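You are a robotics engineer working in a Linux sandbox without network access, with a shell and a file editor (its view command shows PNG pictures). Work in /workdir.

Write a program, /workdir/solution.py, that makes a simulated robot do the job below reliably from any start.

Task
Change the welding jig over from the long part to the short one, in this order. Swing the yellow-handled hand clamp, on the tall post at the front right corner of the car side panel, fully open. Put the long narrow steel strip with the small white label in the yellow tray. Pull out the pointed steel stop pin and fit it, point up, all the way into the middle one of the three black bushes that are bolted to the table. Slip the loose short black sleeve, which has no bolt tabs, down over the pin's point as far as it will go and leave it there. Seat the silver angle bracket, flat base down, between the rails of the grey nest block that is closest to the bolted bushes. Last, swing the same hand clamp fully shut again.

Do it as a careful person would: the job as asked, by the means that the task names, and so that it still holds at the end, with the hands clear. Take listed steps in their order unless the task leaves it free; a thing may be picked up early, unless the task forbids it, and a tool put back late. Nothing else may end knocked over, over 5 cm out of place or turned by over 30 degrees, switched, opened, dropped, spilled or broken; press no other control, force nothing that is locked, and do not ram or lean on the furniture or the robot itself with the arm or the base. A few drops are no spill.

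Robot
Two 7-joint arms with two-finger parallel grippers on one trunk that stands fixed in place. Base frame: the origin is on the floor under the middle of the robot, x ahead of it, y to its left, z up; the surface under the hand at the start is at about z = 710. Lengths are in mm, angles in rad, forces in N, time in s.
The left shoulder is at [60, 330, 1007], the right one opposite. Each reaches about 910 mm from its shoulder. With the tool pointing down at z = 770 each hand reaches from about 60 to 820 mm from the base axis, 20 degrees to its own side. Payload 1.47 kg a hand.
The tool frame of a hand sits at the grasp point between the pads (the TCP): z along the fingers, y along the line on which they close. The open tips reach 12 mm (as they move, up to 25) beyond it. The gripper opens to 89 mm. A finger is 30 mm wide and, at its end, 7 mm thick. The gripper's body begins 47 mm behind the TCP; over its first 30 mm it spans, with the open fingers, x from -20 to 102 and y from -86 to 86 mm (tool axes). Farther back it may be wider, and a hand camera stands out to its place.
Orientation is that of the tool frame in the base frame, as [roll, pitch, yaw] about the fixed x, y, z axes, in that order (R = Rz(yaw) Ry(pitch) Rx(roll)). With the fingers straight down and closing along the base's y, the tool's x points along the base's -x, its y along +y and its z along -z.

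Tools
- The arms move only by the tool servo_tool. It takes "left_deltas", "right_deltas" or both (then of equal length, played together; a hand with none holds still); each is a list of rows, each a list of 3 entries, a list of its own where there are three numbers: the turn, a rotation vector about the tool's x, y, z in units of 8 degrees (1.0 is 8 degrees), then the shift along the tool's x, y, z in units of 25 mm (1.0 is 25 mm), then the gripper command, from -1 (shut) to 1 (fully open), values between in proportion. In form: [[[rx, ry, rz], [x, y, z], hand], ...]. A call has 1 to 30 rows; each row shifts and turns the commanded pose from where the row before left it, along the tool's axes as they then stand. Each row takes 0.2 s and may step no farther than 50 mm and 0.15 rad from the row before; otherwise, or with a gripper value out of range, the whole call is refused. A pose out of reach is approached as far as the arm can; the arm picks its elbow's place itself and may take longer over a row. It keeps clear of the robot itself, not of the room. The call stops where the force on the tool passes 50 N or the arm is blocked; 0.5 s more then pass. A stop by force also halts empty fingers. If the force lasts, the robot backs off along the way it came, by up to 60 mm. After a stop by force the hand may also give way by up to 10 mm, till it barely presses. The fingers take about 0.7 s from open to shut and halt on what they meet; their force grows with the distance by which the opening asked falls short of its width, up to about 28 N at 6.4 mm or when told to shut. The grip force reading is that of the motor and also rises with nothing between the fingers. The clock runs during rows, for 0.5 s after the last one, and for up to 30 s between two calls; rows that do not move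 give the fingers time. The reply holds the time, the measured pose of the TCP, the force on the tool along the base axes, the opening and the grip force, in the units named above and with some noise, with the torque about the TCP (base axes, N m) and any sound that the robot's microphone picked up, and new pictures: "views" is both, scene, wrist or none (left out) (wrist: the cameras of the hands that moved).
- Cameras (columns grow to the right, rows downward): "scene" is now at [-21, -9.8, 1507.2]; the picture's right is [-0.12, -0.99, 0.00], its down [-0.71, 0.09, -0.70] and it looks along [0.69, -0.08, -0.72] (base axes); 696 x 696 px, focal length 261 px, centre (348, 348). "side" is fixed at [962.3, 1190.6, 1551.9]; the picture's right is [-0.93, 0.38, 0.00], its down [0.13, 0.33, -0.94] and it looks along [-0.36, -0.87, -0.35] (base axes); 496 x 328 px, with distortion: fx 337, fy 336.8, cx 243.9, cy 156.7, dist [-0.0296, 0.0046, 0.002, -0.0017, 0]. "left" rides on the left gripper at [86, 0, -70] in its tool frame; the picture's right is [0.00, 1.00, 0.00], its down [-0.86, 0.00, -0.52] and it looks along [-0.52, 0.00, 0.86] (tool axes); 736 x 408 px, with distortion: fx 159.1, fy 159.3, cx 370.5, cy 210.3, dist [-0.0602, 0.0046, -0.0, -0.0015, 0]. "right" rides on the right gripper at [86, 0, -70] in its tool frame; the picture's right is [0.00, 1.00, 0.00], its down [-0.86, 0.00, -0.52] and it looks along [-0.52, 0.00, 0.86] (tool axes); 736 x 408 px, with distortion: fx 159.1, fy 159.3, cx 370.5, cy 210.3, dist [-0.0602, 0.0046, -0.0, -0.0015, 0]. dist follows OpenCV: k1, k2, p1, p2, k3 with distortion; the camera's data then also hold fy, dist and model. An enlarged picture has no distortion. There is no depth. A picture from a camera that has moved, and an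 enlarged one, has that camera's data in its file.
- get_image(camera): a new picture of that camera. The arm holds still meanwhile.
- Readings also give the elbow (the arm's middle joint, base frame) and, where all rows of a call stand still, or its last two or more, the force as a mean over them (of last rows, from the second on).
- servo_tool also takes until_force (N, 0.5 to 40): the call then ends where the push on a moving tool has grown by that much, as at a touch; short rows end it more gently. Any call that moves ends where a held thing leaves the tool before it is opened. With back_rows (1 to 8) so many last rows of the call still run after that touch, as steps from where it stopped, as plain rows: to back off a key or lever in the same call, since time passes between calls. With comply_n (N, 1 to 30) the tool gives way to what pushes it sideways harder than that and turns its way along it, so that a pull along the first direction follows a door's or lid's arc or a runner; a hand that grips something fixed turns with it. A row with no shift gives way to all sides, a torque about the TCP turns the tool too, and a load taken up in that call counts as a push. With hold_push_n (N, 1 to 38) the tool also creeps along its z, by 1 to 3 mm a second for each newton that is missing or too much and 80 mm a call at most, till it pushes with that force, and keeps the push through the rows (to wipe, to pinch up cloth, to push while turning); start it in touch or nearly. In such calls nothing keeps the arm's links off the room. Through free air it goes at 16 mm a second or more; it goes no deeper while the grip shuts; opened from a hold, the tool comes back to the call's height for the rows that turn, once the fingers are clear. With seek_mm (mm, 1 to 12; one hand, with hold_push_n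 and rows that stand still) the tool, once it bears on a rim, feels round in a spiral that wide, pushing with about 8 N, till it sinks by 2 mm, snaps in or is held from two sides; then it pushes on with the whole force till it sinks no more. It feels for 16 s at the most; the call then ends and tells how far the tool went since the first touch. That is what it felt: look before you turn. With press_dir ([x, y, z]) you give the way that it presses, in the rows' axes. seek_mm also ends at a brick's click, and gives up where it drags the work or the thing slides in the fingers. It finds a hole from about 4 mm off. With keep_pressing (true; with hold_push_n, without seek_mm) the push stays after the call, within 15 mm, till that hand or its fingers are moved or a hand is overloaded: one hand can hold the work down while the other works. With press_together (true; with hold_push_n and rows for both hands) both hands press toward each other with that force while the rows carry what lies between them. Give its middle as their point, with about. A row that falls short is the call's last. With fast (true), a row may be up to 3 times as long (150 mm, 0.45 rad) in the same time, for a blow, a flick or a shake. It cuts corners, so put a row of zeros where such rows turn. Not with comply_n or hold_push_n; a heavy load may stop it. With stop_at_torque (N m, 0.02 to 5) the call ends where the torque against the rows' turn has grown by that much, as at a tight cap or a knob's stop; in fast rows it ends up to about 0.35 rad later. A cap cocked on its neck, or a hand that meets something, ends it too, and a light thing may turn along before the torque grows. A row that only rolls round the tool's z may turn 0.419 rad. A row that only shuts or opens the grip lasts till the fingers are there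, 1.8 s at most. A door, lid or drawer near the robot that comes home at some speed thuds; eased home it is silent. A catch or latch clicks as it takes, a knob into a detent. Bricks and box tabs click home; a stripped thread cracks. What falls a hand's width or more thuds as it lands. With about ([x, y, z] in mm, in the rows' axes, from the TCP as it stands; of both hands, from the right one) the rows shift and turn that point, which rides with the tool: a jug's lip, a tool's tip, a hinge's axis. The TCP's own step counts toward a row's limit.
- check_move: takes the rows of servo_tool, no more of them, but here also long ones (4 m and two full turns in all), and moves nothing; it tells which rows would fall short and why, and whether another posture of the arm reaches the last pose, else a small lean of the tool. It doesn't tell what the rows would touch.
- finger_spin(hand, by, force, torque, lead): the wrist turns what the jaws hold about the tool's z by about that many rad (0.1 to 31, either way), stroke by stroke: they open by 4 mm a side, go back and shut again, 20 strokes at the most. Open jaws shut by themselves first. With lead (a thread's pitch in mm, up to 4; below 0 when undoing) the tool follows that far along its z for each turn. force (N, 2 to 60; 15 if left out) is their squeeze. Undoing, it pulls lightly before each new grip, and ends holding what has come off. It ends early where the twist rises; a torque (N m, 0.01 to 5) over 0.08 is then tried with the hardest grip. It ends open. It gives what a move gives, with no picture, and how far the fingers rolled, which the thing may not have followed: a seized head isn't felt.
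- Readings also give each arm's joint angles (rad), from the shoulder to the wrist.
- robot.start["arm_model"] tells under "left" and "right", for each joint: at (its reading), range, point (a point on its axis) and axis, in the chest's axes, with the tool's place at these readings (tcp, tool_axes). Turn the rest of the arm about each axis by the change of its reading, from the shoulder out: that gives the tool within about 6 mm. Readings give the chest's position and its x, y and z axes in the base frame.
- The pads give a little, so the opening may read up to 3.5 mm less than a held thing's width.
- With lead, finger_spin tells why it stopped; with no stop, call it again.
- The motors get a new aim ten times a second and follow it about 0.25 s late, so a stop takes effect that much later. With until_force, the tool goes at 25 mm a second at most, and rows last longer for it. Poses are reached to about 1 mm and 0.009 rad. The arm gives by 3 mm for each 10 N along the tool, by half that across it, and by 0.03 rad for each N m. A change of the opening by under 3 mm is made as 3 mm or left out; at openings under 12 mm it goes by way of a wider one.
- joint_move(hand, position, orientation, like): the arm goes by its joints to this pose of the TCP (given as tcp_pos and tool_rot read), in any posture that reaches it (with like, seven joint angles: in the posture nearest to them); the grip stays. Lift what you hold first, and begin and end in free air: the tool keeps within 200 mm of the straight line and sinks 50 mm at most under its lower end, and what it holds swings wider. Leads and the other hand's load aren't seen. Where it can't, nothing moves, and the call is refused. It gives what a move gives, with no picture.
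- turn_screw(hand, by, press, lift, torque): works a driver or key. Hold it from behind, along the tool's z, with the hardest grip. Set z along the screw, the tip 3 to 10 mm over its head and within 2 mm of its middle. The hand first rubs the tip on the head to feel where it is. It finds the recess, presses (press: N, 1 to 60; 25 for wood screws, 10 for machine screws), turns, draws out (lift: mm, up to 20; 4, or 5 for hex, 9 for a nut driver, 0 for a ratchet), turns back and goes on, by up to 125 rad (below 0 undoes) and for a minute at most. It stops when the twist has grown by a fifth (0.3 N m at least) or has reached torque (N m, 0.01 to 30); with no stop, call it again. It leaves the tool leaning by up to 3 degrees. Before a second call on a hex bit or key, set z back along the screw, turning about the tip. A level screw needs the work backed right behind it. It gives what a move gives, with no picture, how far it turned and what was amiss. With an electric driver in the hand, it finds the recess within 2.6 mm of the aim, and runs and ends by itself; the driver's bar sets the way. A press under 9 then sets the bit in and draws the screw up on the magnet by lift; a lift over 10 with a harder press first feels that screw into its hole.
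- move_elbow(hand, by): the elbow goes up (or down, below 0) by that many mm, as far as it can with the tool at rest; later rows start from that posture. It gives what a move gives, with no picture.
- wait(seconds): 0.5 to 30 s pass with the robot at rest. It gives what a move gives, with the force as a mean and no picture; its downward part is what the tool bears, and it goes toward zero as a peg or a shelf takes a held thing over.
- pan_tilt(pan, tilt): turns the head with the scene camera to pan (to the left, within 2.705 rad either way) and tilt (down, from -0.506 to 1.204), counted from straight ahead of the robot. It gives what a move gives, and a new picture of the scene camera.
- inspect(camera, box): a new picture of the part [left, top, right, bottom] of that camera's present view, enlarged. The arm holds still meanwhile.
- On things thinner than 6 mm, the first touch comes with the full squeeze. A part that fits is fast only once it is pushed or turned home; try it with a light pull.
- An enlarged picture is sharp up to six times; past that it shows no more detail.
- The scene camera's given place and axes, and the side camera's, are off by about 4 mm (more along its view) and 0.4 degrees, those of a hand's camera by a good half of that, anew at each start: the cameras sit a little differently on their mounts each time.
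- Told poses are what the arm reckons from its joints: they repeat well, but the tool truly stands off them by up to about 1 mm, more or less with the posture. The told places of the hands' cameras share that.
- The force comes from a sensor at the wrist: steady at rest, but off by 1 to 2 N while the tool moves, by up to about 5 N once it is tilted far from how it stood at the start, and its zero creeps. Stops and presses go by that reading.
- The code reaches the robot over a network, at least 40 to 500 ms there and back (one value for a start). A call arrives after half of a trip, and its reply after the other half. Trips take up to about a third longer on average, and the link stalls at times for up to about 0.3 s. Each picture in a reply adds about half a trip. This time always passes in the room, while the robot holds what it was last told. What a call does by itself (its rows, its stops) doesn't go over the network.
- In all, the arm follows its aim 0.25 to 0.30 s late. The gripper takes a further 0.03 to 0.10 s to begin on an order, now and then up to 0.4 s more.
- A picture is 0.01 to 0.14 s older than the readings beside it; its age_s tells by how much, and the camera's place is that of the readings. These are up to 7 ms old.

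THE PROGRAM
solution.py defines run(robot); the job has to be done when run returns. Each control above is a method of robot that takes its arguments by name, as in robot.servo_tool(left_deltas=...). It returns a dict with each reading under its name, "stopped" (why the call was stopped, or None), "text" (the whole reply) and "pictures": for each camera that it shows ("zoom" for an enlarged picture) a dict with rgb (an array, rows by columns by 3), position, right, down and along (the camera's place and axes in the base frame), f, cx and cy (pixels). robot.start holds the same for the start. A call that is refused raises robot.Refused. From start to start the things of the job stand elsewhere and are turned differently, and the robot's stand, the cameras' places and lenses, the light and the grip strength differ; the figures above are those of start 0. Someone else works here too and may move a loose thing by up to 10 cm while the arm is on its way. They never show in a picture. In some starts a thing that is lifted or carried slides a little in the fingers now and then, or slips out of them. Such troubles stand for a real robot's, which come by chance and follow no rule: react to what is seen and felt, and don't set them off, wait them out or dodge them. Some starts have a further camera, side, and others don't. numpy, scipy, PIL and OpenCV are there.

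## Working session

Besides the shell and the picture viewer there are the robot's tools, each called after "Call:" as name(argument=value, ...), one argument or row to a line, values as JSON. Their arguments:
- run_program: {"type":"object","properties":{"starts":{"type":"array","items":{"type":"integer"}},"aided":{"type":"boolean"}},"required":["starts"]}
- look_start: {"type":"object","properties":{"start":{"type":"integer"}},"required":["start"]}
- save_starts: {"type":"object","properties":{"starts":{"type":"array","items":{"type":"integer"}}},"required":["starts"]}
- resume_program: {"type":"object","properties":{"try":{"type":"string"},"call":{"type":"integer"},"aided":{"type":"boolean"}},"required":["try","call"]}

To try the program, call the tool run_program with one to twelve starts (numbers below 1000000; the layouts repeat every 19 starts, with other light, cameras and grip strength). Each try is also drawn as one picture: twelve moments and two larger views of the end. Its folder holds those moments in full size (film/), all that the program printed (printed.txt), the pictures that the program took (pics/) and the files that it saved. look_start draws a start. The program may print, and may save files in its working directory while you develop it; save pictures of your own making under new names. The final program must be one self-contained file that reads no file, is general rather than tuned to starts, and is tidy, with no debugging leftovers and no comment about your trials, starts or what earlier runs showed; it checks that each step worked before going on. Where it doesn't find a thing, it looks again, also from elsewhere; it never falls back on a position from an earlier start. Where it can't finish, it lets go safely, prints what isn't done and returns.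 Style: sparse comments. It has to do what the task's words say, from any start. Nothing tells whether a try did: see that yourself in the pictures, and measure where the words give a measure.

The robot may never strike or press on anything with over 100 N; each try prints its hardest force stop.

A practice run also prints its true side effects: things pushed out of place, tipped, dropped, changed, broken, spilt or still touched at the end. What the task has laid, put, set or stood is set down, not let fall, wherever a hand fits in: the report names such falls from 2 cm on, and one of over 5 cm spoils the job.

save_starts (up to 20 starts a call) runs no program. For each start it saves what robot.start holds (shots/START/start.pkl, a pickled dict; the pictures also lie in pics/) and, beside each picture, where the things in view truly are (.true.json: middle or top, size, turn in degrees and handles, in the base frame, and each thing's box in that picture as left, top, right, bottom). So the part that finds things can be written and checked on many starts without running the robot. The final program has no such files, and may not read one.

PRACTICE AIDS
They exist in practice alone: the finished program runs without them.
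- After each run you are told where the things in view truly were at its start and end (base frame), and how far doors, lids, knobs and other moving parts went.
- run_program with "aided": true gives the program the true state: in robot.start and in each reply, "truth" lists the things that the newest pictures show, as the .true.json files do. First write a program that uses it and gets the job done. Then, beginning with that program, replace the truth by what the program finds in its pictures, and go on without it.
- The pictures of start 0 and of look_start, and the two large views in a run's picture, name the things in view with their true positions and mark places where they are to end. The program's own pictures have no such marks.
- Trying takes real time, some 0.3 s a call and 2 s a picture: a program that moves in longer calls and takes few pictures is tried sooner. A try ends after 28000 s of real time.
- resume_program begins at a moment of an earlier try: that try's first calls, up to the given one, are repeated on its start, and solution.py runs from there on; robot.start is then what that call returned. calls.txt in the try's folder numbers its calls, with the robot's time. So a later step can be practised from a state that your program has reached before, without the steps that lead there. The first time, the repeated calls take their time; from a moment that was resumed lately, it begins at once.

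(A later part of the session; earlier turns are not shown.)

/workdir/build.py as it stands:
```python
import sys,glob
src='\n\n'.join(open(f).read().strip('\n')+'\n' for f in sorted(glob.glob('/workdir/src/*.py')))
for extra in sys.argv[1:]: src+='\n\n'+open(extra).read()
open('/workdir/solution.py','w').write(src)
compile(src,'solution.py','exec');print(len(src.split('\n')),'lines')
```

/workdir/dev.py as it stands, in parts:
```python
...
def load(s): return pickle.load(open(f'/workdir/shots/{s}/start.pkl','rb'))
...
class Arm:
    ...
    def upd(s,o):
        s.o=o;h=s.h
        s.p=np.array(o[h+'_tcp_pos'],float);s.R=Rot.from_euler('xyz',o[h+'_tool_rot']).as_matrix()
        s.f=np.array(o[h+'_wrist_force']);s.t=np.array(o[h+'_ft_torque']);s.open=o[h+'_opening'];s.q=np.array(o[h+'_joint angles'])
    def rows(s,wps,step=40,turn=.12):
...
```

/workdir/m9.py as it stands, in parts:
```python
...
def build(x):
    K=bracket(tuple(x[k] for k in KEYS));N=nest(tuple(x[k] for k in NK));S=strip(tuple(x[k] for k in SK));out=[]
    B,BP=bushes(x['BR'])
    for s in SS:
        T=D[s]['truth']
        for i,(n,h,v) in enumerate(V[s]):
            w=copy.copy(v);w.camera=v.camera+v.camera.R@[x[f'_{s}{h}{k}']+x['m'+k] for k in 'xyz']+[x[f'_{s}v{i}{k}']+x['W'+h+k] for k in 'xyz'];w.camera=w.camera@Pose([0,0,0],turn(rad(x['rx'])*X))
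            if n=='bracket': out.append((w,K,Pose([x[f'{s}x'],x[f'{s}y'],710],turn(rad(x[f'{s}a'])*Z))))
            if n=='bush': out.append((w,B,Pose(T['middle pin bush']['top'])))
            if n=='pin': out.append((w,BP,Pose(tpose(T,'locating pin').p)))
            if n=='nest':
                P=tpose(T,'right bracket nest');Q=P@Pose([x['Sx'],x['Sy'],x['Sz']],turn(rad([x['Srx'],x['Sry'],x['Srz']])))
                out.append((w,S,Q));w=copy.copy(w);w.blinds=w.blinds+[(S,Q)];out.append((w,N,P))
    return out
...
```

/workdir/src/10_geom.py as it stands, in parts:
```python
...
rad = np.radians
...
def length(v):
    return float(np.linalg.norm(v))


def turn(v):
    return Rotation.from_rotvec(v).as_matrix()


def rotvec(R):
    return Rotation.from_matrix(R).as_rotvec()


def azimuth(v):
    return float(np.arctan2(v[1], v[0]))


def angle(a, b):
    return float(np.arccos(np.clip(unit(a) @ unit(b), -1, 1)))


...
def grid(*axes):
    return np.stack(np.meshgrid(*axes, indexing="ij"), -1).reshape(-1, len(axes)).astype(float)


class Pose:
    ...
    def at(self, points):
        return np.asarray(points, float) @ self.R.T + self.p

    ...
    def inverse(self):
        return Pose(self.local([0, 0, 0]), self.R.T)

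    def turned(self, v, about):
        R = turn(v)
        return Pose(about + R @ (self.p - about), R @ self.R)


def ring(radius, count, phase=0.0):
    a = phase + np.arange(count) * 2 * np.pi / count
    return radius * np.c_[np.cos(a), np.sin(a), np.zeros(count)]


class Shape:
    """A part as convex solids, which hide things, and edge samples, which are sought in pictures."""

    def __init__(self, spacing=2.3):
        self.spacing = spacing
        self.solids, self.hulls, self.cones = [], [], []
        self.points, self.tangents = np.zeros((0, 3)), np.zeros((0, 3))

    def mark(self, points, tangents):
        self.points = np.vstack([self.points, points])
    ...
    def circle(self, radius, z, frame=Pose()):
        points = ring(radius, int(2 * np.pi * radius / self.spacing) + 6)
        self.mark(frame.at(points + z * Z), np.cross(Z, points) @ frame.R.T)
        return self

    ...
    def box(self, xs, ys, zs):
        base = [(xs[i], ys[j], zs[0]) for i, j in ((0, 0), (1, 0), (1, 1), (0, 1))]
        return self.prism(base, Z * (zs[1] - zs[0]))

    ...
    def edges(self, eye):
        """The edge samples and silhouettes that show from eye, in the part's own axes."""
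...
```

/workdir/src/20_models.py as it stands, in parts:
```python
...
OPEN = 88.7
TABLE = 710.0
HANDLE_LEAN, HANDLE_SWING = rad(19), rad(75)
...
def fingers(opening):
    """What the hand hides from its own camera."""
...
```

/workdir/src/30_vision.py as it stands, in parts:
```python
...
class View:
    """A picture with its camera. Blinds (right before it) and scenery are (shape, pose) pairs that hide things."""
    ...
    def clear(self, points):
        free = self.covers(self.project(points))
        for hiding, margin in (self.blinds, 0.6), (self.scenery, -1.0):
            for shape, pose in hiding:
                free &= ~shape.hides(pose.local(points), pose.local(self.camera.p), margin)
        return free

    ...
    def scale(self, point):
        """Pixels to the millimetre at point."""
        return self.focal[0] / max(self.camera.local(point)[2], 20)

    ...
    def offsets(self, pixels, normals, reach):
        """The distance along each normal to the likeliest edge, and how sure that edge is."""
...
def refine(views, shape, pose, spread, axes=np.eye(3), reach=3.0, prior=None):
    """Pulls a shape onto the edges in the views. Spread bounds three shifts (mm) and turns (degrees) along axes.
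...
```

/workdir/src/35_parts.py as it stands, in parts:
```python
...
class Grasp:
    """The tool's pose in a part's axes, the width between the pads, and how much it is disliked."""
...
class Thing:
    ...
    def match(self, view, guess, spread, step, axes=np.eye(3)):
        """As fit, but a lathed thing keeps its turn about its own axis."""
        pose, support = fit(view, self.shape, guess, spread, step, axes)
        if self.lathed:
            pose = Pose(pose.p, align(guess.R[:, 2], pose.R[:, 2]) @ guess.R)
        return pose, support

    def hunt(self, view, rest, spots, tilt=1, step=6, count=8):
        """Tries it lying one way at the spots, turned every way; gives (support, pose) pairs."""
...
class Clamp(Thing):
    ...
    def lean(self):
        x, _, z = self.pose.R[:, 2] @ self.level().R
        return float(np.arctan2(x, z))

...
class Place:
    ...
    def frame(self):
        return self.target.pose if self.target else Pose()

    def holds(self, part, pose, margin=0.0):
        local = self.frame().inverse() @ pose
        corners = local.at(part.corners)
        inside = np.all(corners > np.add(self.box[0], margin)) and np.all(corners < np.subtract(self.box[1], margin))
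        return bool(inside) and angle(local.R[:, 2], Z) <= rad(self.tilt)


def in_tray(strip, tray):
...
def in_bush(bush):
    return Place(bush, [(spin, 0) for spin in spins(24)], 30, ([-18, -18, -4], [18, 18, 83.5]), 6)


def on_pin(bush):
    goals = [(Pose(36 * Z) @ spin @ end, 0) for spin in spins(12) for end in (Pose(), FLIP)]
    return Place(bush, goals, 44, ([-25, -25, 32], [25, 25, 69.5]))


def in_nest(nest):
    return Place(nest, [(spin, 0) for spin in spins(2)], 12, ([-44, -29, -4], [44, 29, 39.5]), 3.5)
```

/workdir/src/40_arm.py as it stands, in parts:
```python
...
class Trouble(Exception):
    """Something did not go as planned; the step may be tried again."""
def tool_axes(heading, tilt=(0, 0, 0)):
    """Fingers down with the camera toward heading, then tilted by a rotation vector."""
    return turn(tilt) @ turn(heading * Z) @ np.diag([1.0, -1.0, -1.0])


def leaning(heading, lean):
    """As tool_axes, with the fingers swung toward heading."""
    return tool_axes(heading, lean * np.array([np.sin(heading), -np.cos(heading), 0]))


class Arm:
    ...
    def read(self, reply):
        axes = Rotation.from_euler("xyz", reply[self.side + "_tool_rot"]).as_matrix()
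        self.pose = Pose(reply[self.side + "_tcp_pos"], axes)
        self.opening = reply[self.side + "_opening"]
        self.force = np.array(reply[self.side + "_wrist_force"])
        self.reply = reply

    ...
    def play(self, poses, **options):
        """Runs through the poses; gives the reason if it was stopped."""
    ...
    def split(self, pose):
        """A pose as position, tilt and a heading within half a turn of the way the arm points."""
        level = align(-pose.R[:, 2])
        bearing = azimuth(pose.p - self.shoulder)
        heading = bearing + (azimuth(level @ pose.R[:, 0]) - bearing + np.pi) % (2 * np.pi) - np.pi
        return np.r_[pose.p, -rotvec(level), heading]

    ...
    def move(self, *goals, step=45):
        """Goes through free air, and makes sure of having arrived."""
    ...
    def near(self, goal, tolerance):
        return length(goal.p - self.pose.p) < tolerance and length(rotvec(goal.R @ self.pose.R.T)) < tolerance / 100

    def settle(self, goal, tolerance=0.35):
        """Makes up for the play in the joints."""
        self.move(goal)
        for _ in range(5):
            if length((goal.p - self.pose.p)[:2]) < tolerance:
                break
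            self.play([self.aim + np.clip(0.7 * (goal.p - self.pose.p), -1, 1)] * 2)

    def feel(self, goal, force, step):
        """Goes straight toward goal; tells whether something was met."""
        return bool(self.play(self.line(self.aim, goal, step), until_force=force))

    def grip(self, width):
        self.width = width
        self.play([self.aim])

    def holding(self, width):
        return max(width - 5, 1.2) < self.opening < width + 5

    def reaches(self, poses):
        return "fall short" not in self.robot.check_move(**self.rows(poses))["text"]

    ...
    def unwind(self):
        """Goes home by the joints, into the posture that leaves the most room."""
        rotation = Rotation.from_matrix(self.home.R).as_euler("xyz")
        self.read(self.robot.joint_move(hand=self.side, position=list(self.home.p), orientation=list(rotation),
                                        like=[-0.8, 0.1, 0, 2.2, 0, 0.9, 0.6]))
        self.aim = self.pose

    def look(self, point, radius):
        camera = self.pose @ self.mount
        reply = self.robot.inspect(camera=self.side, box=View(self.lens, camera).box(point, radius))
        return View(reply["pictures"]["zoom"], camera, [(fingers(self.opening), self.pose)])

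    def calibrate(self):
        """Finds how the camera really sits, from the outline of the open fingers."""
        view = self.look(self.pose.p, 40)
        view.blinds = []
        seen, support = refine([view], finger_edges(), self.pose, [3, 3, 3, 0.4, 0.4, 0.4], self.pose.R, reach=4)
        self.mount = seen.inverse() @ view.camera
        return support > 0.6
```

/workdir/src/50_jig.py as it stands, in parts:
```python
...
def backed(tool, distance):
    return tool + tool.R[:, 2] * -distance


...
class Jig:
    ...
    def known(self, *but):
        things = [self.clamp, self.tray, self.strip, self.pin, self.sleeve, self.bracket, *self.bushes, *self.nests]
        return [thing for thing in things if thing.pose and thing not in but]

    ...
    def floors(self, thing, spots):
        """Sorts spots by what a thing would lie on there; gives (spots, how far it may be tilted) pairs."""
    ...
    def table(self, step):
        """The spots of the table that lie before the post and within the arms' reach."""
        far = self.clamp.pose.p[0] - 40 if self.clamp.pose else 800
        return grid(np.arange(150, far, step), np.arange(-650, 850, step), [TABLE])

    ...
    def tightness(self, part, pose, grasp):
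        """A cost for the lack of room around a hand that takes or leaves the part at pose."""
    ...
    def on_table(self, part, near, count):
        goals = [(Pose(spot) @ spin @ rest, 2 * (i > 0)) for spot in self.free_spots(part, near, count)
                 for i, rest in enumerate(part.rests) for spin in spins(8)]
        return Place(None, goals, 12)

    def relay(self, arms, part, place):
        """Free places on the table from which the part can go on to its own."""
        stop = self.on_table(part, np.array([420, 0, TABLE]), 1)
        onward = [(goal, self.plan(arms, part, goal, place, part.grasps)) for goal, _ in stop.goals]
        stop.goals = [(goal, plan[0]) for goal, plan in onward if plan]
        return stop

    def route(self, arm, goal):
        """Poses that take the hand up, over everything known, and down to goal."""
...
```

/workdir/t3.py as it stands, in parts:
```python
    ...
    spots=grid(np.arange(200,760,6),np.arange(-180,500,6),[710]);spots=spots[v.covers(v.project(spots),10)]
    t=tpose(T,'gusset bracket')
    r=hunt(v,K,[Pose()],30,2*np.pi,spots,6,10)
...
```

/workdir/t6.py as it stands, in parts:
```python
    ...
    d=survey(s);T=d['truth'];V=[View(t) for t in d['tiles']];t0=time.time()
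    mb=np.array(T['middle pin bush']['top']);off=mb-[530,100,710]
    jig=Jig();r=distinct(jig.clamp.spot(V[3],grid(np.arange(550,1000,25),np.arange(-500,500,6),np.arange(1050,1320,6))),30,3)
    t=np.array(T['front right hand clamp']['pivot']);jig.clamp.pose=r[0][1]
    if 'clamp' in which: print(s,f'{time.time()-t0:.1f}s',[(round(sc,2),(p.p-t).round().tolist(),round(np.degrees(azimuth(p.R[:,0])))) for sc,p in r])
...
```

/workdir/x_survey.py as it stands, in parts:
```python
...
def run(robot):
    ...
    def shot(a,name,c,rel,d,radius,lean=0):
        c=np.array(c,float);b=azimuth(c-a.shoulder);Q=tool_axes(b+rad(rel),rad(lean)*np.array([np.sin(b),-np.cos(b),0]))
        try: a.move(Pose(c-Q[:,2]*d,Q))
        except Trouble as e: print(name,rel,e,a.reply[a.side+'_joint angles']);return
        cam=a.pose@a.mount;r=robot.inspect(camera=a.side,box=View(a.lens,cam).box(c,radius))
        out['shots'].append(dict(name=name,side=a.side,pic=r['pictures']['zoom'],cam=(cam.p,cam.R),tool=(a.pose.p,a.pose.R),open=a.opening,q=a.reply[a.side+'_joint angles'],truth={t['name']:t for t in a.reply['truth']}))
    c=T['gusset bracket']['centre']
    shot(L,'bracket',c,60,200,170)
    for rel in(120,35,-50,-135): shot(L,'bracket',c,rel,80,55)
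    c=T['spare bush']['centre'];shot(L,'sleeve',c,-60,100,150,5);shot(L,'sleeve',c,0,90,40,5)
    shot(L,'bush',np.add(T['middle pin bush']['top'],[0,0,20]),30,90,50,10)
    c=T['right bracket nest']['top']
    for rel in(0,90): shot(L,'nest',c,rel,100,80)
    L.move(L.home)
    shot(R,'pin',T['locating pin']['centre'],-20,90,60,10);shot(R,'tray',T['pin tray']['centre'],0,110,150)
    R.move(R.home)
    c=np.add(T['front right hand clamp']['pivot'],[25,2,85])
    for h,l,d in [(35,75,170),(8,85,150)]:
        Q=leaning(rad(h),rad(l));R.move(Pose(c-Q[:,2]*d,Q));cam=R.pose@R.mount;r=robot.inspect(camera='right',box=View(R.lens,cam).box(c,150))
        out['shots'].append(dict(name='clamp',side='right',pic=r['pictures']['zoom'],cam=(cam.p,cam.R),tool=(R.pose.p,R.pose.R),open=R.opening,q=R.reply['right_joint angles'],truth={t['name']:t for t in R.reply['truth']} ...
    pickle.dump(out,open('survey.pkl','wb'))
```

```bash
cd /workdir && cat > src/60_job.py <<'E'
# ---------------------------------------------------------------- seeing

SEEN, FOUND = 0.55, 0.62


class Eyes:
    def __init__(self, robot, jig):
        self.robot, self.jig = robot, jig
        self.head, self.tilt = None, None

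    def zoom(self, point, radius, tilt=0.8):
        """An enlarged picture from the head."""
        if tilt != self.tilt:
            self.head, self.tilt = View(self.robot.pan_tilt(pan=0, tilt=tilt)["pictures"]["scene"]), tilt
        return View(self.robot.inspect(camera="scene", box=self.head.box(np.array(point, float), radius))["pictures"]["zoom"])

    def tiles(self, close=False):
        if close:
            return [self.zoom(p, 190, 0.95) for p in grid([280, 560], np.arange(-480, 700, 230), [TABLE])]
        return [self.zoom(p, 280) for p in grid([480], [-300, 100, 500], [TABLE])]

    def stage(self, view, *but):
        view.scenery = [(thing.shape, thing.pose) for thing in self.jig.known(*but)]
        return view

    def candidates(self, thing, views, rests):
        """The likely poses of a thing in the views, best first, apart from each other and from known things."""
        jig, found, kept = self.jig, [], []
        for view in views:
            for spots, tilt in jig.floors(thing, jig.table(6)):
                for rest in rests:
                    found += thing.hunt(self.stage(view, thing), rest, spots, tilt)
        found = [(support - 0.12 * sum(length(pose.p - p) < 25 for p in thing.doubts), pose) for support, pose in found]
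        taken = [other.middle()[:2] for other in jig.known(thing, jig.tray, *jig.nests)]
        for support, pose in sorted(found, key=lambda f: -f[0]):
            middle = pose.at(thing.centre)[:2]
            if support > FOUND and all(length(middle - p) > 22 for p in taken):
                kept.append(pose)
                taken.append(middle)
        return kept

    def fixtures(self, make, views, count):
        things = []
        for pose in self.candidates(make(), views, make().rests)[:count]:
            things.append(make())
            things[-1].pose = pose
        return things

    def spot_clamp(self, view):
        places = grid(np.arange(500, 1000, 25), np.arange(-600, 600, 6), np.arange(1000, 1350, 6))
        support, pose = max(self.jig.clamp.spot(view, places), key=lambda f: f[0], default=(0, None))
        if support > FOUND:
            self.jig.clamp.pose = pose
            self.jig.post.pose = self.jig.clamp.level()
        return support > FOUND

    def spot(self, thing, views, rests):
        """Seeks a loose thing on the table, and the pin in the bushes as well."""
        thing.pose, thing.rough = None, True
        for bush in self.jig.bushes if thing is self.jig.pin else ():
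            for view in views:
                pose, support = thing.match(self.stage(view), bush.pose, [9, 9, 1, 1, 1, 0], 2 if bush.rough else 5)
                if support > FOUND and view.clear(pose.at([[0, 0, 40], [0, 0, 80]])).all():
                    thing.pose = pose
                    return True
        thing.pose = next(iter(self.candidates(thing, views, rests)), None)
        return thing.pose is not None

    def sight(self, arm, thing, view=None):
        """Places a thing anew from the hand's camera; tells whether it is about where it was thought to be."""
        reach = 20 if thing.rough else 8
        view = self.stage(view or arm.look(thing.middle(), thing.radius + reach), thing)
        pose, support = thing.match(view, thing.pose, [reach, reach, 2, 2, 2, 8], reach / 3)
        if support < 0.8 and thing.grasps:
            tilted, better = thing.match(view, thing.pose, [reach, reach, 10, 20, 20, 20], reach / 3)
            pose, support = (tilted, better) if better > support + 0.05 else (pose, support)
        if support < SEEN:
            return False
        if thing.rough and thing in self.jig.bushes + self.jig.nests:
            for other in self.jig.known(thing, self.jig.clamp):
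                other.pose += (pose.p - thing.pose.p) * other.rough
        thing.pose, thing.rough = pose, False
        return True

    def in_hand(self, arm, view):
        """Sees how the load sits between the fingers."""
        part, grasp = arm.load, arm.grasp
        part.pose = arm.pose @ grasp.tool.inverse()
        self.stage(view, part)
        pose, support = part.match(view, part.pose, [4, 1.5, 4, 2, 4, 2], 1.5, arm.pose.R)
        if support < 0.75:
            slid, better = part.match(view, part.pose, [15, 1.5, 15, 4, 25, 4], 5, arm.pose.R)
            pose, support = (slid, better) if better > support + 0.03 else (pose, support)
        if support > 0.45:
            part.pose, arm.grasp = pose, Grasp(pose.inverse() @ arm.pose, grasp.width)


# ---------------------------------------------------------------- the job

class Job:
    def __init__(self, robot):
        self.jig, self.arms = Jig(), [Arm(robot, "left"), Arm(robot, "right")]
        self.eyes = Eyes(robot, self.jig)
        self.bush = self.nest = None

    def travel(self, arm, goal):
        for other in self.arms:
            if other is not arm:
                self.park(other)
        arm.move(*self.jig.route(arm, goal))

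    def park(self, arm):
        if not arm.near(arm.home, 10):
            arm.move(*self.jig.route(arm, arm.home))

    def nearest(self, point):
        return min(self.arms, key=lambda arm: length(arm.shoulder - point))

    def viewpoints(self, arm=None):
        """Ever more thorough sets of pictures of the table: from the head, then from the hands."""
        for other in self.arms:
            self.park(other)
        yield self.eyes.tiles()
        yield self.eyes.tiles(close=True)
        for spot in grid([330, 500], [-350, -120, 120, 350], [TABLE]):
            scout = self.nearest(spot)
            self.travel(scout, Pose(spot + 170 * Z, leaning(azimuth(spot - scout.shoulder), rad(10))))
            yield [scout.look(spot, 220)]

    def find(self, thing):
        for views in self.viewpoints():
            if self.eyes.spot(thing, views, thing.rests):
                return
        raise Trouble(f"the {thing.name} is not to be seen")

    def survey(self):
        jig, eyes = self.jig, self.eyes
        for arm in self.arms:
            arm.unwind()
            if not arm.calibrate():
                arm.move(Pose(arm.home.p + 60 * X, tool_axes(0)))
                arm.calibrate()
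        if not any(eyes.spot_clamp(eyes.zoom([760, y, 1230], radius, tilt))
                   for tilt, radius in ((0.8, 280), (0.35, 220)) for y in (-100, -400, 200)):
            raise Trouble("the hand clamp is not to be seen")
        views = []
        for more in self.viewpoints():
            views += more
            jig.bushes, jig.nests = [], []
            jig.bushes, jig.nests = eyes.fixtures(make_bush, views, 3), eyes.fixtures(make_nest, views, 2)
            if len(jig.bushes) == 3 and len(jig.nests) == 2:
                break
        if len(jig.bushes) < 3 or not jig.nests:
            raise Trouble("the bushes and nests are not all to be seen")
        self.bush = min(jig.bushes, key=lambda a: sum(length(a.pose.p - b.pose.p) for b in jig.bushes))
        self.nest = min(jig.nests, key=lambda a: min(length(a.pose.p - b.pose.p) for b in jig.bushes))
        for thing in jig.tray, jig.pin, jig.sleeve, jig.bracket, jig.strip:
            eyes.spot(thing, views, thing.rests[:1])

    # ------------------------------------------------------------ the hand clamp

    def sight_clamp(self, views):
        clamp = self.jig.clamp
        level = clamp.level().R
        spread, step = ([20, 20, 20, 1, 4, 4], 6) if clamp.rough else ([2, 2, 2, 0.3, 30, 0.3], 5)
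        pose, _ = fit(views[0], clamp.shape, clamp.pose, spread, step, level)
        pose, support = refine(views, clamp.shape, pose, spread, level, 5)
        if support < 0.45:
            raise Trouble("the hand clamp is not where it was expected")
        clamp.pose, clamp.rough = pose, False
        self.jig.post.pose = clamp.level()

    def handle_grasp(self, arm, lean):
        """A hold on the handle, in its axes, that the arm can keep over the whole swing."""
        clamp = self.jig.clamp
        side = -np.sign(arm.shoulder[1] - clamp.pose.p[1])
        for twist, tip, radius in grid([0, 20], [98, 108, 88], [150, 128]):
            tool = Pose(radius * Z, leaning(side * rad(twist), rad(tip)))
            arc = [clamp.level() @ Pose(R=turn(a * Y)) @ tool for a in np.linspace(clamp.lean(), lean, 6)]
            if arm.reaches([backed(arc[0], 100), backed(arc[0], -8), *arc, backed(arc[-1], 100)]):
                return tool
        raise Trouble("the hand clamp is out of reach")

    def pull_handle(self, arm, lean):
        """Swings the handle that is held until it meets its stop near that lean."""
        clamp, start = self.jig.clamp, arm.aim
        axle, swing = clamp.level().R[:, 1], lean - clamp.lean()

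        def arc(first, last, step):
            angles = np.linspace(first, last, int(abs(last - first) / rad(step)) + 2)[1:]
            return [start.turned(axle * a, clamp.pose.p) for a in angles]

        free = np.sign(swing) * max(abs(swing) - rad(4), 0)
        stopped = arm.play(arc(0, free, 2))
        stopped = stopped or arm.play(arc(free, swing + np.sign(swing) * rad(7), 0.7), until_force=22)
        clamp.pose = clamp.pose.turned(axle * (rotvec(arm.pose.R @ start.R.T) @ axle), clamp.pose.p)
        return stopped

    def swing(self, lean):
        clamp = self.jig.clamp
        arm = self.nearest(clamp.pose.p)
        side = np.sign(arm.shoulder[1] - clamp.pose.p[1])
        stage = clamp.level() @ Pose([-150, side * 250, 50], leaning(-side * rad(40), rad(85)))
        for other in self.arms:
            self.park(other)
        arm.width = OPEN
        arm.unwind()
        arm.move(stage)
        try:
            views = []
            if clamp.rough:
                middle = clamp.pose.at(90 * Z)
                arm.move(backed(Pose(middle, clamp.level().R @ leaning(-side * rad(30), rad(75))), 170))
                views.append(arm.look(middle, 150))
                self.sight_clamp(views)
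            tool = self.handle_grasp(arm, lean)
            arm.move(backed(clamp.pose @ tool, 100))
            self.sight_clamp([arm.look(clamp.pose.at(90 * Z), 140), *views])
            arm.move(backed(clamp.pose @ tool, 60))
            if arm.feel(clamp.pose @ tool, 8, 15):
                raise Trouble("the hand met something before the handle")
            arm.grip(0)
            if not arm.holding(27.4):
                raise Trouble("the fingers missed the handle")
            self.pull_handle(arm, lean)
        finally:
            arm.aim = arm.pose
            arm.grip(OPEN)
            arm.move(backed(arm.aim, 100))
            view = arm.look(clamp.pose.at(90 * Z), 140)
            arm.move(stage, arm.home)
            arm.unwind()
        self.sight_clamp([view])
        return abs(clamp.lean() - lean) < rad(2.5)

    # ------------------------------------------------------------ the parts

    def approach(self, part, place):
        """Brings a hand over the part and makes sure of it; gives the place it can be taken to and the plan."""
        jig = self.jig
        for _ in range(6):
            if not part.pose:
                self.find(part)
            stop, plan = place, jig.plan(self.arms, part, part.pose, place, part.grasps)
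            if not plan:
                stop = jig.relay(self.arms, part, place)
                plan = jig.plan(self.arms, part, part.pose, stop, part.grasps)
            if not plan and not part.rough:
                part.pose = None
                raise Trouble(f"there is no room to take the {part.name}")
            arm, grasp = plan[1:3] if plan else (self.nearest(part.pose.p), None)
            hover = backed(part.pose @ grasp.tool, HOVER) if plan else self.vantage(arm, part)
            arm.width = grasp.gap if plan else OPEN
            if length(hover.p - arm.pose.p) > 35 or length(rotvec(hover.R @ arm.pose.R.T)) > 0.3:
                self.travel(arm, hover)
            else:
                arm.move(hover)
            before = part.middle()
            if not self.eyes.sight(arm, part):
                part.doubts.append(part.pose.p)
                self.eyes.spot(part, [arm.look(before, 190)], part.rests[:1])
            elif plan and length(part.middle() - before) < 4 and jig.tightness(part, part.pose, grasp) < np.inf:
                return stop, plan
        raise Trouble(f"the {part.name} cannot be made out")

    def vantage(self, arm, thing):
        middle = thing.middle()
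        return backed(Pose(middle, leaning(azimuth(middle - arm.shoulder), rad(12))), 125)

    def pick(self, arm, part, grasp):
        tool = part.pose @ grasp.tool
        arm.move(backed(tool, 45))
        blocked = arm.feel(backed(tool, 10), 5, 12) or arm.feel(tool, 5, 4)
        if blocked and length(arm.pose.p - tool.p) > 3:
            raise Trouble(f"the hand met something beside the {part.name}")
        arm.grip(0)
        if not arm.holding(grasp.width):
            raise Trouble(f"the fingers missed the {part.name}")
        held = part.pose.inverse() @ arm.pose
        arm.load, arm.grasp = part, Grasp(held + held.R[:, 1] * ((grasp.tool.p - held.p) @ held.R[:, 1]), grasp.width)
        if arm.feel(arm.aim + 36 * Z, 20, 8):
            raise Trouble(f"the {part.name} did not come along")

    def aim_load(self, arm, place, goal):
        """Sees the load and its target in one picture; tells whether the target is there."""
        part, target = arm.load, place.target
        if not arm.holding(arm.grasp.width):
            raise Trouble(f"the {part.name} has left the fingers")
        part.pose = arm.pose @ arm.grasp.tool.inverse()
        things = [part, target] if target else [part]
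        middle = np.mean([thing.middle() for thing in things], axis=0)
        view = arm.look(middle, max(length(t.middle() - middle) + t.radius + 15 * t.rough for t in things))
        self.eyes.in_hand(arm, view)
        return not target or self.eyes.sight(arm, target, view)

    def carry(self, arm, place, goal):
        """Brings the load over its place, also if that has moved; gives the goal that it is over."""
        part = arm.load
        for _ in range(4):
            self.travel(arm, place.frame() @ goal @ arm.grasp.tool + (place.entry + 18) * Z)
            before = place.frame().p
            if not self.aim_load(arm, place, goal):
                if place.target is not self.jig.tray:
                    raise Trouble(f"the {place.target.name} cannot be made out")
                if not self.eyes.spot(place.target, [arm.look(before, 260)], place.target.rests):
                    self.find(place.target)
            elif length(place.frame().p - before) < 25 and self.jig.tightness(part, place.frame() @ goal, arm.grasp) < np.inf:
                return goal
            plan = self.jig.plan([arm], part, None, place, [arm.grasp])
            if not plan:
                break
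            goal = plan[3]
        raise Trouble(f"the {part.name} cannot be put down as it is held")

    def lower(self, arm, place, goal):
        """Feels the load down into its place, trying round about if it lands on a rim."""
        part = arm.load
        for attempt, offset in enumerate([0 * Z, 0 * Z, *ring(0.8, 4), *ring(1.5, 6, 0.5)]):
            if attempt % 3 == 1 or attempt == 0:
                arm.move(place.frame() @ goal @ arm.grasp.tool + (place.entry + 7) * Z)
                self.aim_load(arm, place, goal)
            tool = place.frame() @ goal @ arm.grasp.tool + offset
            arm.settle(tool + (place.entry + 2) * Z)
            arm.feel(arm.aim + -(place.entry + 9) * Z, 6, 2)
            if not arm.holding(arm.grasp.width):
                raise Trouble(f"the {part.name} has left the fingers")
            if arm.pose.p[2] - tool.p[2] < place.entry / 3:
                return
            arm.move(Pose(arm.pose.p * [1, 1, 0] + (tool.p[2] + place.entry + 7) * Z, arm.pose.R))
        raise Trouble(f"the {part.name} does not go in")

    def release(self, arm):
        part, gap = arm.load, arm.grasp.gap
        part.pose, arm.load = arm.pose @ arm.grasp.tool.inverse(), None
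        arm.aim = arm.pose
        arm.grip(gap)
        arm.move(backed(arm.aim, 25), step=12)
        arm.move(backed(arm.aim, HOVER - 25))
        if not self.eyes.sight(arm, part):
            part.pose = None

    def recover(self, arm):
        """Frees the hand: what it still holds is set down, and it is drawn back."""
        arm.aim = arm.pose
        if arm.load and arm.holding(arm.grasp.width):
            try:
                stop = self.jig.on_table(arm.load, arm.pose.p, 2)
                plan = self.jig.plan([arm], arm.load, None, stop, [arm.grasp])
                if plan:
                    self.travel(arm, plan[3] @ arm.grasp.tool + 20 * Z)
            except Trouble:
                pass
            arm.feel(arm.aim + (TABLE - arm.aim.p[2]) * Z, 5, 4)
            return self.release(arm)
        if arm.load:
            arm.load.pose, arm.load = None, None
        if arm.width == 0:
            arm.grip(min(arm.opening + 22, OPEN))
        if arm.pose.p[2] < TABLE + 130:
            arm.move(backed(arm.aim, 50))

    def transfer(self, part, make_place, target):
        if not target.pose:
            self.find(target)
        place = make_place()
        stop, (_, arm, grasp, goal) = self.approach(part, place)
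        if not place.holds(part, part.pose):
            try:
                self.pick(arm, part, grasp)
                self.lower(arm, stop, self.carry(arm, stop, goal))
                self.release(arm)
            except Trouble:
                self.recover(arm)
                raise
        return part.pose and place.holds(part, part.pose)

    def steps(self):
        jig = self.jig
        return [
            ("open the hand clamp", lambda: self.swing(HANDLE_LEAN - HANDLE_SWING)),
            ("put the strip in the tray", lambda: self.transfer(jig.strip, lambda: in_tray(jig.strip, jig.tray), jig.tray)),
            ("fit the pin into the middle bush", lambda: self.transfer(jig.pin, lambda: in_bush(self.bush), self.bush)),
            ("slip the sleeve over the pin", lambda: self.transfer(jig.sleeve, lambda: on_pin(self.bush), self.bush)),
            ("seat the bracket in the nest", lambda: self.transfer(jig.bracket, lambda: in_nest(self.nest), self.nest)),
            ("shut the hand clamp", lambda: self.swing(HANDLE_LEAN)),
        ]


def persist(robot, action, attempts):
    for _ in range(attempts):
        try:
            if action():
                return True
        except (Trouble, robot.Refused) as trouble:
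            print("Trouble:", trouble)
    return False


def run(robot):
    job = Job(robot)
    steps = job.steps()
    if persist(robot, lambda: job.survey() or True, 2):
        while steps and persist(robot, steps[0][1], 8):
            print("Done:", steps.pop(0)[0])
    for arm in job.arms:
        persist(robot, lambda: job.park(arm) or True, 2)
    for name, _ in steps:
        print("Not done:", name)
E
cat > x_log.py <<'E'
import time as _time, pickle as _pickle, os as _os, traceback as _tb
np.set_printoptions(precision=1,suppress=True,linewidth=200)
_L=[];_S={'t':0,'n':0,'truth':{},'calls':0}
def log(*a): _L.append(f"{_S['t']:6.1f} #{_S['calls']} "+' '.join(str(x) for x in a))
def _draw(view,items):
    im=view.rgb[...,::-1].copy()
    for sh,pose in items:
        pts,px,n=view.edges(sh,pose)
        if not len(px): continue
        off,sure=view.offsets(px,n,max(1.6,.6*view.scale(pose.p)))
        for (u,v),s in zip(px,sure): cv2.circle(im,(int(round(u*16)),int(round(v*16))),14,(0,255,0) if s>.3 else (0,0,255),-1,cv2.LINE_AA,4)
    return im
_NAMES=dict(strip='test coupon',pin='locating pin',sleeve='spare bush',bracket='gusset bracket',tray='pin tray',nest='right bracket nest',bush='middle pin bush',clamp='front right hand clamp')
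def _true(th):
    t=_S['truth'].get(_NAMES.get(th.name))
    if not t or not th.pose: return ''
    if th.name=='clamp': return f"err {th.pose.p-t['pivot']} now {t['now']}"
    if 'centre' in t: return f"err {th.middle()-t['centre']} tilt {t['tilt']} yaw {t['yaw']}"
    return f"err {th.pose.p-t['top']}"
def _ps(p): return f"{p.p} tilt {np.degrees(angle(p.R[:,2],Z)):.1f} yaw {np.degrees(azimuth(p.R[:,0])):.1f}" if p else None
def _keep(tag,view,things,guess=None):
    _S['n']+=1;f=f"{_S['n']:03d}_{tag}"
    cv2.imwrite(f+'.jpg',_draw(view,[(t.shape,t.pose) for t in things if t.pose]),[1,85])
    _pickle.dump(dict(png=cv2.imencode('.png',view.rgb)[1],cam=(view.camera.p,view.camera.R),focal=view.focal,centre=view.centre,tool=[(p.p,p.R) for _,p in view.blinds],open=getattr(view,'opening',None),poses={t.name:(t.pose.p,t.pose.R) for t in things if t.pose},guess=guess and (guess.p,guess.R),known=[(t.name,t.pose.p,t.pose.R) for t in _S['jig'].known()]),open(f+'.pkl','wb'))
    return f
class _Robot:
    def __init__(s,r): s.r=r;s.start=r.start;s.Refused=r.Refused;_S['truth'].update({t['name']:t for t in r.start.get('truth',[])})
    def __getattr__(s,n):
        def f(**k):
            o=getattr(s.r,n)(**k);_S['calls']+=1;_S['t']=o.get('t',_S['t']);_S['truth'].update({t['name']:t for t in o.get('truth') or []})
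            if o.get('stopped') and 'changed by' not in o['stopped']: log('   STOP',n,o['stopped'][:170])
            for l in o['text'].split('\n'):
                if 'sound' in l or 'heard' in l or 'fall short' in l: log('   >',l[:200])
            return o
        return f
def _wrap(cls,name,after):
    old=getattr(cls,name)
    def new(self,*a,**k):
        try: r=old(self,*a,**k)
        except Trouble as e: log(name,'TROUBLE',e);raise
        if after: after(self,r,*a,**k)
        return r
    setattr(cls,name,new)
_sup=[]
_wrap(Thing,'match',lambda s,r,*a,**k:_sup.append(round(r[1],2)))
_wrap(Arm,'look',lambda s,r,*a:setattr(r,'opening',s.opening))
_wrap(Arm,'calibrate',lambda s,r:log('calib',s.side,r,s.mount.p))
_wrap(Arm,'grip',lambda s,r,w:log('grip',s.side,round(w),'->',s.opening,'p',s.pose.p,'f',s.force,'q',np.array(s.reply[s.side+'_joint angles'])))
_wrap(Arm,'feel',lambda s,r,g,f,st:log('feel',f,r,'left',g.p-s.pose.p,'f',s.force,'tq',np.array(s.reply[s.side+'_ft_torque'])*10))
_wrap(Arm,'settle',lambda s,r,g:log('settle',g.p-s.pose.p,np.degrees(rotvec(g.R@s.pose.R.T))))
def _pl(s,r,arms,part,start,place,holds):
    if start is part.pose or start is None:
        t=r and (part.pose@r[2].tool);u=r and place.frame()@r[3]@r[2].tool
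        log('plan',part.name,r and (round(r[0],1),r[1].side,'w',r[2].width,'lean',round(np.degrees(angle(t.R[:,2],-Z))),'head',round(np.degrees(azimuth(t.R[:,0]))),'->',round(np.degrees(angle(u.R[:,2],-Z))),round(np.degrees(azimuth(u.R[:,0])))))
_wrap(Jig,'plan',_pl)
_sight=Eyes.sight
def _sight2(s,arm,thing,view=None):
    view=view or arm.look(thing.middle(),thing.radius+(20 if thing.rough else 8));_sup.clear();b=thing.pose
    r=_sight(s,arm,thing,view);log('sight',thing.name,r,_sup,'d',thing.pose.p-b.p,_ps(thing.pose),_true(thing),_keep(thing.name,view,[thing]+[arm.load]*bool(arm.load),b));return r
Eyes.sight=_sight2
_inh=Eyes.in_hand
def _inh2(s,arm,view):
    _sup.clear();b=arm.grasp.tool.inverse();_inh(s,arm,view);a=arm.grasp.tool.inverse()
    log('in hand',arm.load.name,_sup,'d',a.at(arm.load.centre)-b.at(arm.load.centre),np.degrees(rotvec(a.R@b.R.T)),_true(arm.load))
Eyes.in_hand=_inh2
_wrap(Eyes,'spot',lambda s,r,t,v,rs:log('spot',t.name,len(v),r,_ps(t.pose),_true(t),_keep('spot_'+t.name,v[0],[t]) if len(v)==1 else ''))
_wrap(Job,'sight_clamp',lambda s,r,v:log('clamp',len(v),s.jig.clamp.pose.p,'lean',round(np.degrees(s.jig.clamp.lean()),1),'yaw',round(np.degrees(azimuth(s.jig.clamp.level().R[:,0])),1),_true(s.jig.clamp),_keep('clamp',v[0],[s.jig.clamp])))
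_wrap(Job,'handle_grasp',lambda s,r,*a:log('handle grasp',r.p,r.R[:,2]*10))
_wrap(Job,'pull_handle',lambda s,r,arm,l:log('pulled',bool(r),round(np.degrees(s.jig.clamp.lean()),1),'f',arm.force,'open',arm.opening))
for _n in 'pick carry lower release recover approach travel'.split(): _wrap(Job,_n,None)
_init=Job.__init__
def _init2(s,r): _init(s,r);_S['jig']=s.jig;_S['job']=s
Job.__init__=_init2
_run=run;_print=print
def print(*a): log('PRINT',*a);(a[0]!='Done:') and _print(round(_S['t']),*a)
def run(robot):
    t0=_time.process_time()
    try: _run(_Robot(robot))
    except Exception: log(_tb.format_exc());_print(_tb.format_exc()[-600:])
    finally:
        open('log.txt','w').write('\n'.join(_L)+'\n');_print('t',round(_S['t']),'calls',_S['calls'],'cpu',round(_time.process_time()-t0))
E
python3 build.py x_log.py
```

```text
1382 lines
```

Call:
run_program(
  starts=[1],
  aided=true,
)

```text
start 1: the program ran to its end; ended at 106 s after 49 calls; force stops 0; side effects: none; picture: runs/009_start1/film.png
truly, at the start (base frame, mm): front right hand clamp middle [773.0, -68.0, 1195.0], turned to -0.0 degrees (shut 0.0, open 75.0); test coupon middle [555.0, 323.0, 760.0], turned -90.0 degrees; pin tray middle [301.0, -146.0, 727.0], turned 101.0 degrees; locating pin middle [530.0, -280.0, 750.0], turned -90.0 degrees; middle pin bush top [530.0, 100.0, 710.0], turned -90.0 degrees; spare bush middle [396.0, 65.0, 725.0], turned 121.0 degrees; gusset bracket middle [427.0, 169.0, 728.0], turned 79.0 degrees; right bracket nest top [550.0, 340.0, 740.0], turned -90.0 degrees
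truly, at the end (base frame, mm): front right hand clamp middle [701.0, -75.0, 1250.0], turned to 74.9 degrees (shut 0.0, open 75.0); test coupon middle [555.0, 323.0, 760.0], turned -90.0 degrees; pin tray middle [301.0, -146.0, 727.0], turned 101.0 degrees; locating pin middle [530.0, -280.0, 750.0], turned -90.0 degrees; middle pin bush top [530.0, 100.0, 710.0], turned -90.0 degrees; spare bush middle [396.0, 65.0, 725.0], turned 121.0 degrees; gusset bracket middle [427.0, 169.0, 728.0], turned 79.0 degrees; right bracket nest top [550.0, 340.0, 740.0], turned -90.0 degrees
truly, parts that move: front right hand clamp turns from 0 (shut) to 75 (open) degrees: -0 at the start, -0 to 74.9 on the way, 74.9 at the end
90 Trouble: the right hand did not get there (out of reach)
92 Trouble: the right hand did not get there (out of reach)
93 Trouble: the right hand did not get there (out of reach)
95 Trouble: the right hand did not get there (out of reach)
97 Trouble: the right hand did not get there (out of reach)
99 Trouble: the right hand did not get there (out of reach)
101 Trouble: the right hand did not get there (out of reach)
102 Trouble: the right hand did not get there (out of reach)
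104 Trouble: the right hand did not get there (out of reach)
106 Trouble: the right hand did not get there (out of reach)
106 Not done: open the hand clamp
106 Not done: put the strip in the tray
106 Not done: fit the pin into the middle bush
106 Not done: slip the sleeve over the pin
106 Not done: seat the bracket in the nest
106 Not done: shut the hand clamp
t 106 calls 49 cpu 32
```

```bash
cd /workdir && ls runs/009_start1; head -30 runs/009_start1/log.txt | cut -c1-260; sed -n 1,40p runs/009_start1/calls.txt | tr '\n' ';'
```

```text
001_clamp.jpg
001_clamp.pkl
002_clamp.jpg
002_clamp.pkl
calls.txt
film
film.png
log.txt
pics
printed.txt
solution.py
   4.8 #2 calib left True [ 86.7  -2.3 -72.4]
  10.1 #4 calib right True [ 86.8   0.3 -69.7]
  11.3 #9 spot tray 3 True [ 302.1 -139.8  709.6] tilt 0.3 yaw -79.2 err [1.2 6.1 0.3] tilt 0 yaw 101.0 
  11.3 #9 spot pin 3 True [ 533.6 -273.9  708.9] tilt 0.7 yaw -0.2 err [ 3.2  6.3 -1.1] tilt 0 yaw -90.0 
  11.3 #9 spot sleeve 3 True [397.4  71.6 709.1] tilt 0.7 yaw -0.0 err [ 1.2  6.6 -0.9] tilt 0 yaw 121.0 
  11.3 #9 spot bracket 3 True [427.5 176.  710.2] tilt 0.2 yaw 78.3 err [0.3 7.  0.1] tilt 0 yaw 79.0 
  11.3 #9 spot strip 3 True [554.6 328.4 750.6] tilt 8.5 yaw -89.4 err [-0.8  7.1  2.4] tilt 10 yaw -90.0 
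  53.1 #14 clamp 1 [ 701.8  -75.7 1174.4] lean 18.1 yaw 4.9 err [ 0.8 -0.7 -0.6] now -0.0 001_clamp
  53.1 #15 handle grasp [  0.   0. 150.] [9.9 0.  1.4]
  56.4 #17 clamp 2 [ 701.5  -75.9 1174.7] lean 18.6 yaw 5.2 err [ 0.5 -0.9 -0.3] now -0.0 002_clamp
  61.8 #20 feel 8 False left [-0.2 -0.7  0.3] f [ 1.8  0.3 -0.7] tq [ 0.1 -0.9 -0.4]
  63.2 #21 grip right 0 -> 27.4 p [ 749.3  -71.4 1316.4] f [ 1.8  0.5 -0.7] q [-1.8 -0.9  1.6  1.3  1.2  0.3 -0.4]
  76.0 #24 pulled True -59.9 f [-0.3  3.4 -0.8] open 27.4
  77.2 #25 grip right 89 -> 88.9 p [ 577.9  -87.7 1257.3] f [ 2.3  2.6 -1.3] q [-1.9 -1.4  1.7  1.6  1.3 -1.4  0.5]
  89.8 #31 PRINT Trouble: the right hand did not get there (out of reach)
  91.6 #33 PRINT Trouble: the right hand did not get there (out of reach)
  93.3 #35 PRINT Trouble: the right hand did not get there (out of reach)
  95.1 #37 PRINT Trouble: the right hand did not get there (out of reach)
  97.1 #39 PRINT Trouble: the right hand did not get there (out of reach)
  98.8 #41 PRINT Trouble: the right hand did not get there (out of reach)
 100.6 #43 PRINT Trouble: the right hand did not get there (out of reach)
 102.4 #45 PRINT Trouble: the right hand did not get there (out of reach)
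 104.1 #47 PRINT Trouble: the right hand did not get there (out of reach)
 105.9 #49 PRINT Trouble: the right hand did not get there (out of reach)
 105.9 #49 PRINT Not done: open the hand clamp
 105.9 #49 PRINT Not done: put the strip in the tray
 105.9 #49 PRINT Not done: fit the pin into the middle bush
 105.9 #49 PRINT Not done: slip the sleeve over the pin
 105.9 #49 PRINT Not done: seat the bracket in the nest
 105.9 #49 PRINT Not done: shut the hand clamp
1 4.8 s joint_move;2 4.9 s inspect;3 10.1 s joint_move;4 10.1 s inspect;5 11.3 s pan_tilt;6 11.4 s inspect;7 13.7 s inspect;8 13.8 s inspect;9 13.9 s inspect;10 43.4 s joint_move;11 50.0 s servo_tool;12 51.2 s servo_tool;13 53.1 s servo_tool;14 53.2 s inspect;15 53.6 s check_move;16 56.4 s servo_tool;17 56.5 s inspect;18 57.7 s servo_tool;19 58.7 s servo_tool;20 61.8 s servo_tool;21 63.2 s servo_tool;22 70.9 s servo_tool;23 72.8 s servo_tool;24 76.0 s servo_tool;25 77.2 s servo_tool;26 78.6 s servo_tool;27 79.5 s servo_tool;28 79.6 s inspect;29 86.2 s servo_tool;30 89.0 s servo_tool;31 89.8 s servo_tool;32 90.8 s servo_tool;33 91.6 s servo_tool;34 92.5 s servo_tool;35 93.3 s servo_tool;36 94.3 s servo_tool;37 95.1 s servo_tool;38 96.1 s servo_tool;39 97.1 s servo_tool;40 98.0 s servo_tool;
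```

View /workdir/runs/009_start1/film.png

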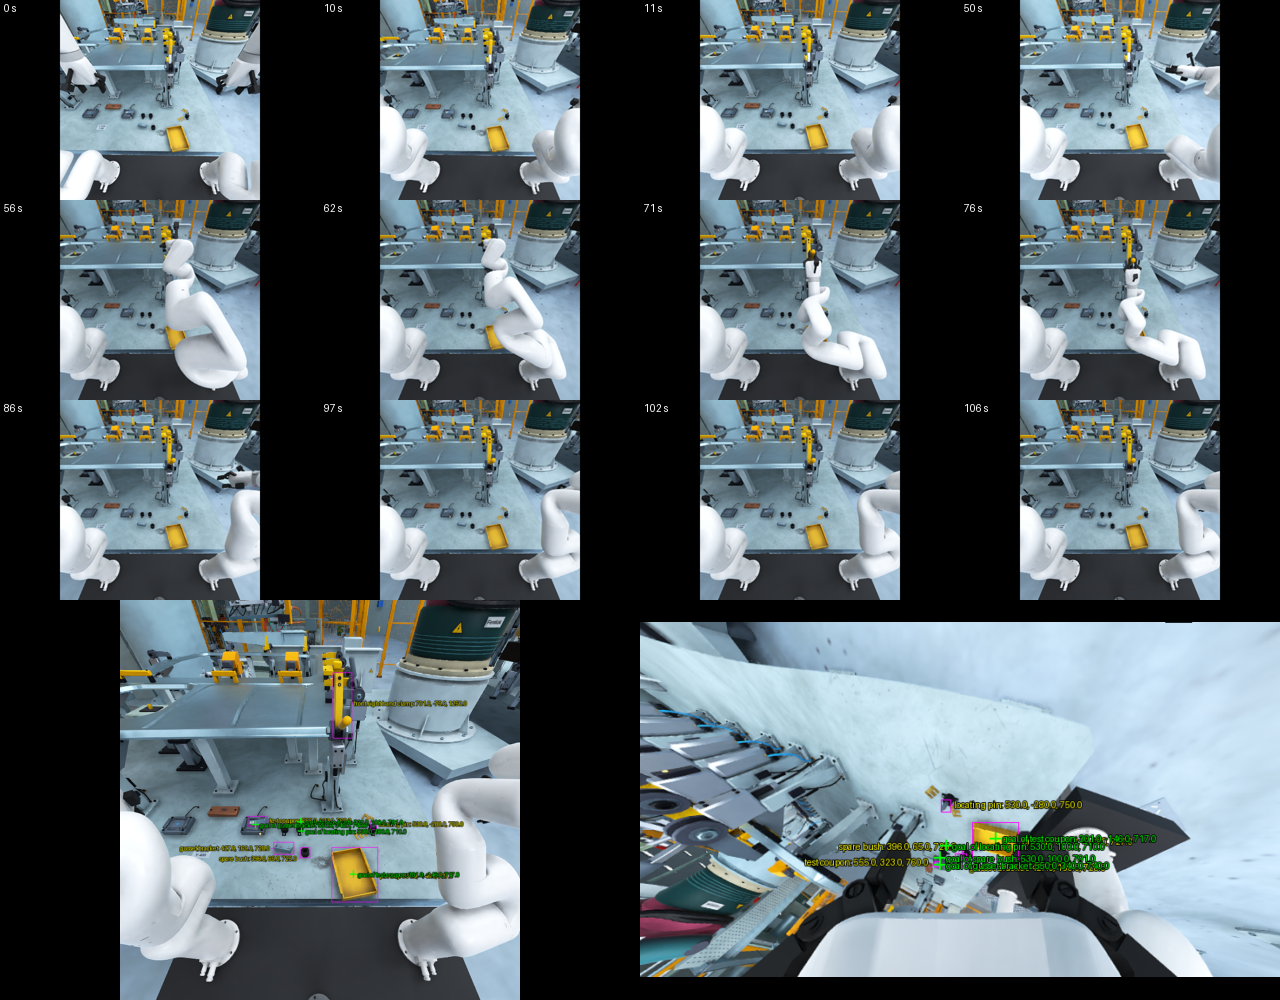

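```bash
cd /workdir && python3 - <<'E'
s=open('src/60_job.py').read()
s=s.replace("            arm.move(stage, arm.home)\n","            arm.move(stage)\n")
s=s.replace('''        if not arm.near(arm.home, 10):
            arm.move(*self.jig.route(arm, arm.home))
''','''        if not arm.near(arm.home, 10):
            try:
                arm.move(*self.jig.route(arm, arm.home))
            except Trouble:
                arm.unwind()
''')
open('src/60_job.py','w').write(s)
E
python3 build.py x_log.py
```

```text
1385 lines
```

Call:
run_program(
  starts=[1],
  aided=true,
)

```text
start 1: the program ran to its end; ended at 1141 s after 869 calls; force stops 0; side effects: none; picture: runs/010_start1/film.png
truly, at the start (base frame, mm): front right hand clamp middle [773.0, -68.0, 1195.0], turned to -0.0 degrees (shut 0.0, open 75.0); test coupon middle [555.0, 323.0, 760.0], turned -90.0 degrees; pin tray middle [301.0, -146.0, 727.0], turned 101.0 degrees; locating pin middle [530.0, -280.0, 750.0], turned -90.0 degrees; middle pin bush top [530.0, 100.0, 710.0], turned -90.0 degrees; spare bush middle [396.0, 65.0, 725.0], turned 121.0 degrees; gusset bracket middle [427.0, 169.0, 728.0], turned 79.0 degrees; right bracket nest top [550.0, 340.0, 740.0], turned -90.0 degrees
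truly, at the end (base frame, mm): front right hand clamp middle [701.0, -75.0, 1250.0], turned to 74.9 degrees (shut 0.0, open 75.0); test coupon middle [300.0, -149.0, 726.0], turned -169.0 degrees; pin tray middle [301.0, -146.0, 727.0], turned 101.0 degrees; locating pin middle [530.0, 100.0, 750.0], turned -33.0 degrees; middle pin bush top [530.0, 100.0, 710.0], turned -90.0 degrees; spare bush middle [428.0, 12.0, 725.0], turned 121.0 degrees; gusset bracket middle [427.0, 169.0, 728.0], turned 79.0 degrees; right bracket nest top [550.0, 340.0, 740.0], turned -90.0 degrees
truly, parts that move: front right hand clamp turns from 0 (shut) to 75 (open) degrees: -0 at the start, -0 to 74.9 on the way, 74.9 at the end
294 Trouble: the sleeve does not go in
407 Trouble: the sleeve does not go in
520 Trouble: the sleeve does not go in
646 Trouble: the sleeve does not go in
760 Trouble: the sleeve does not go in
892 Trouble: the sleeve does not go in
1016 Trouble: the sleeve does not go in
1134 Trouble: the sleeve does not go in
1141 Not done: slip the sleeve over the pin
1141 Not done: seat the bracket in the nest
1141 Not done: shut the hand clamp
t 1141 calls 869 cpu 54
```

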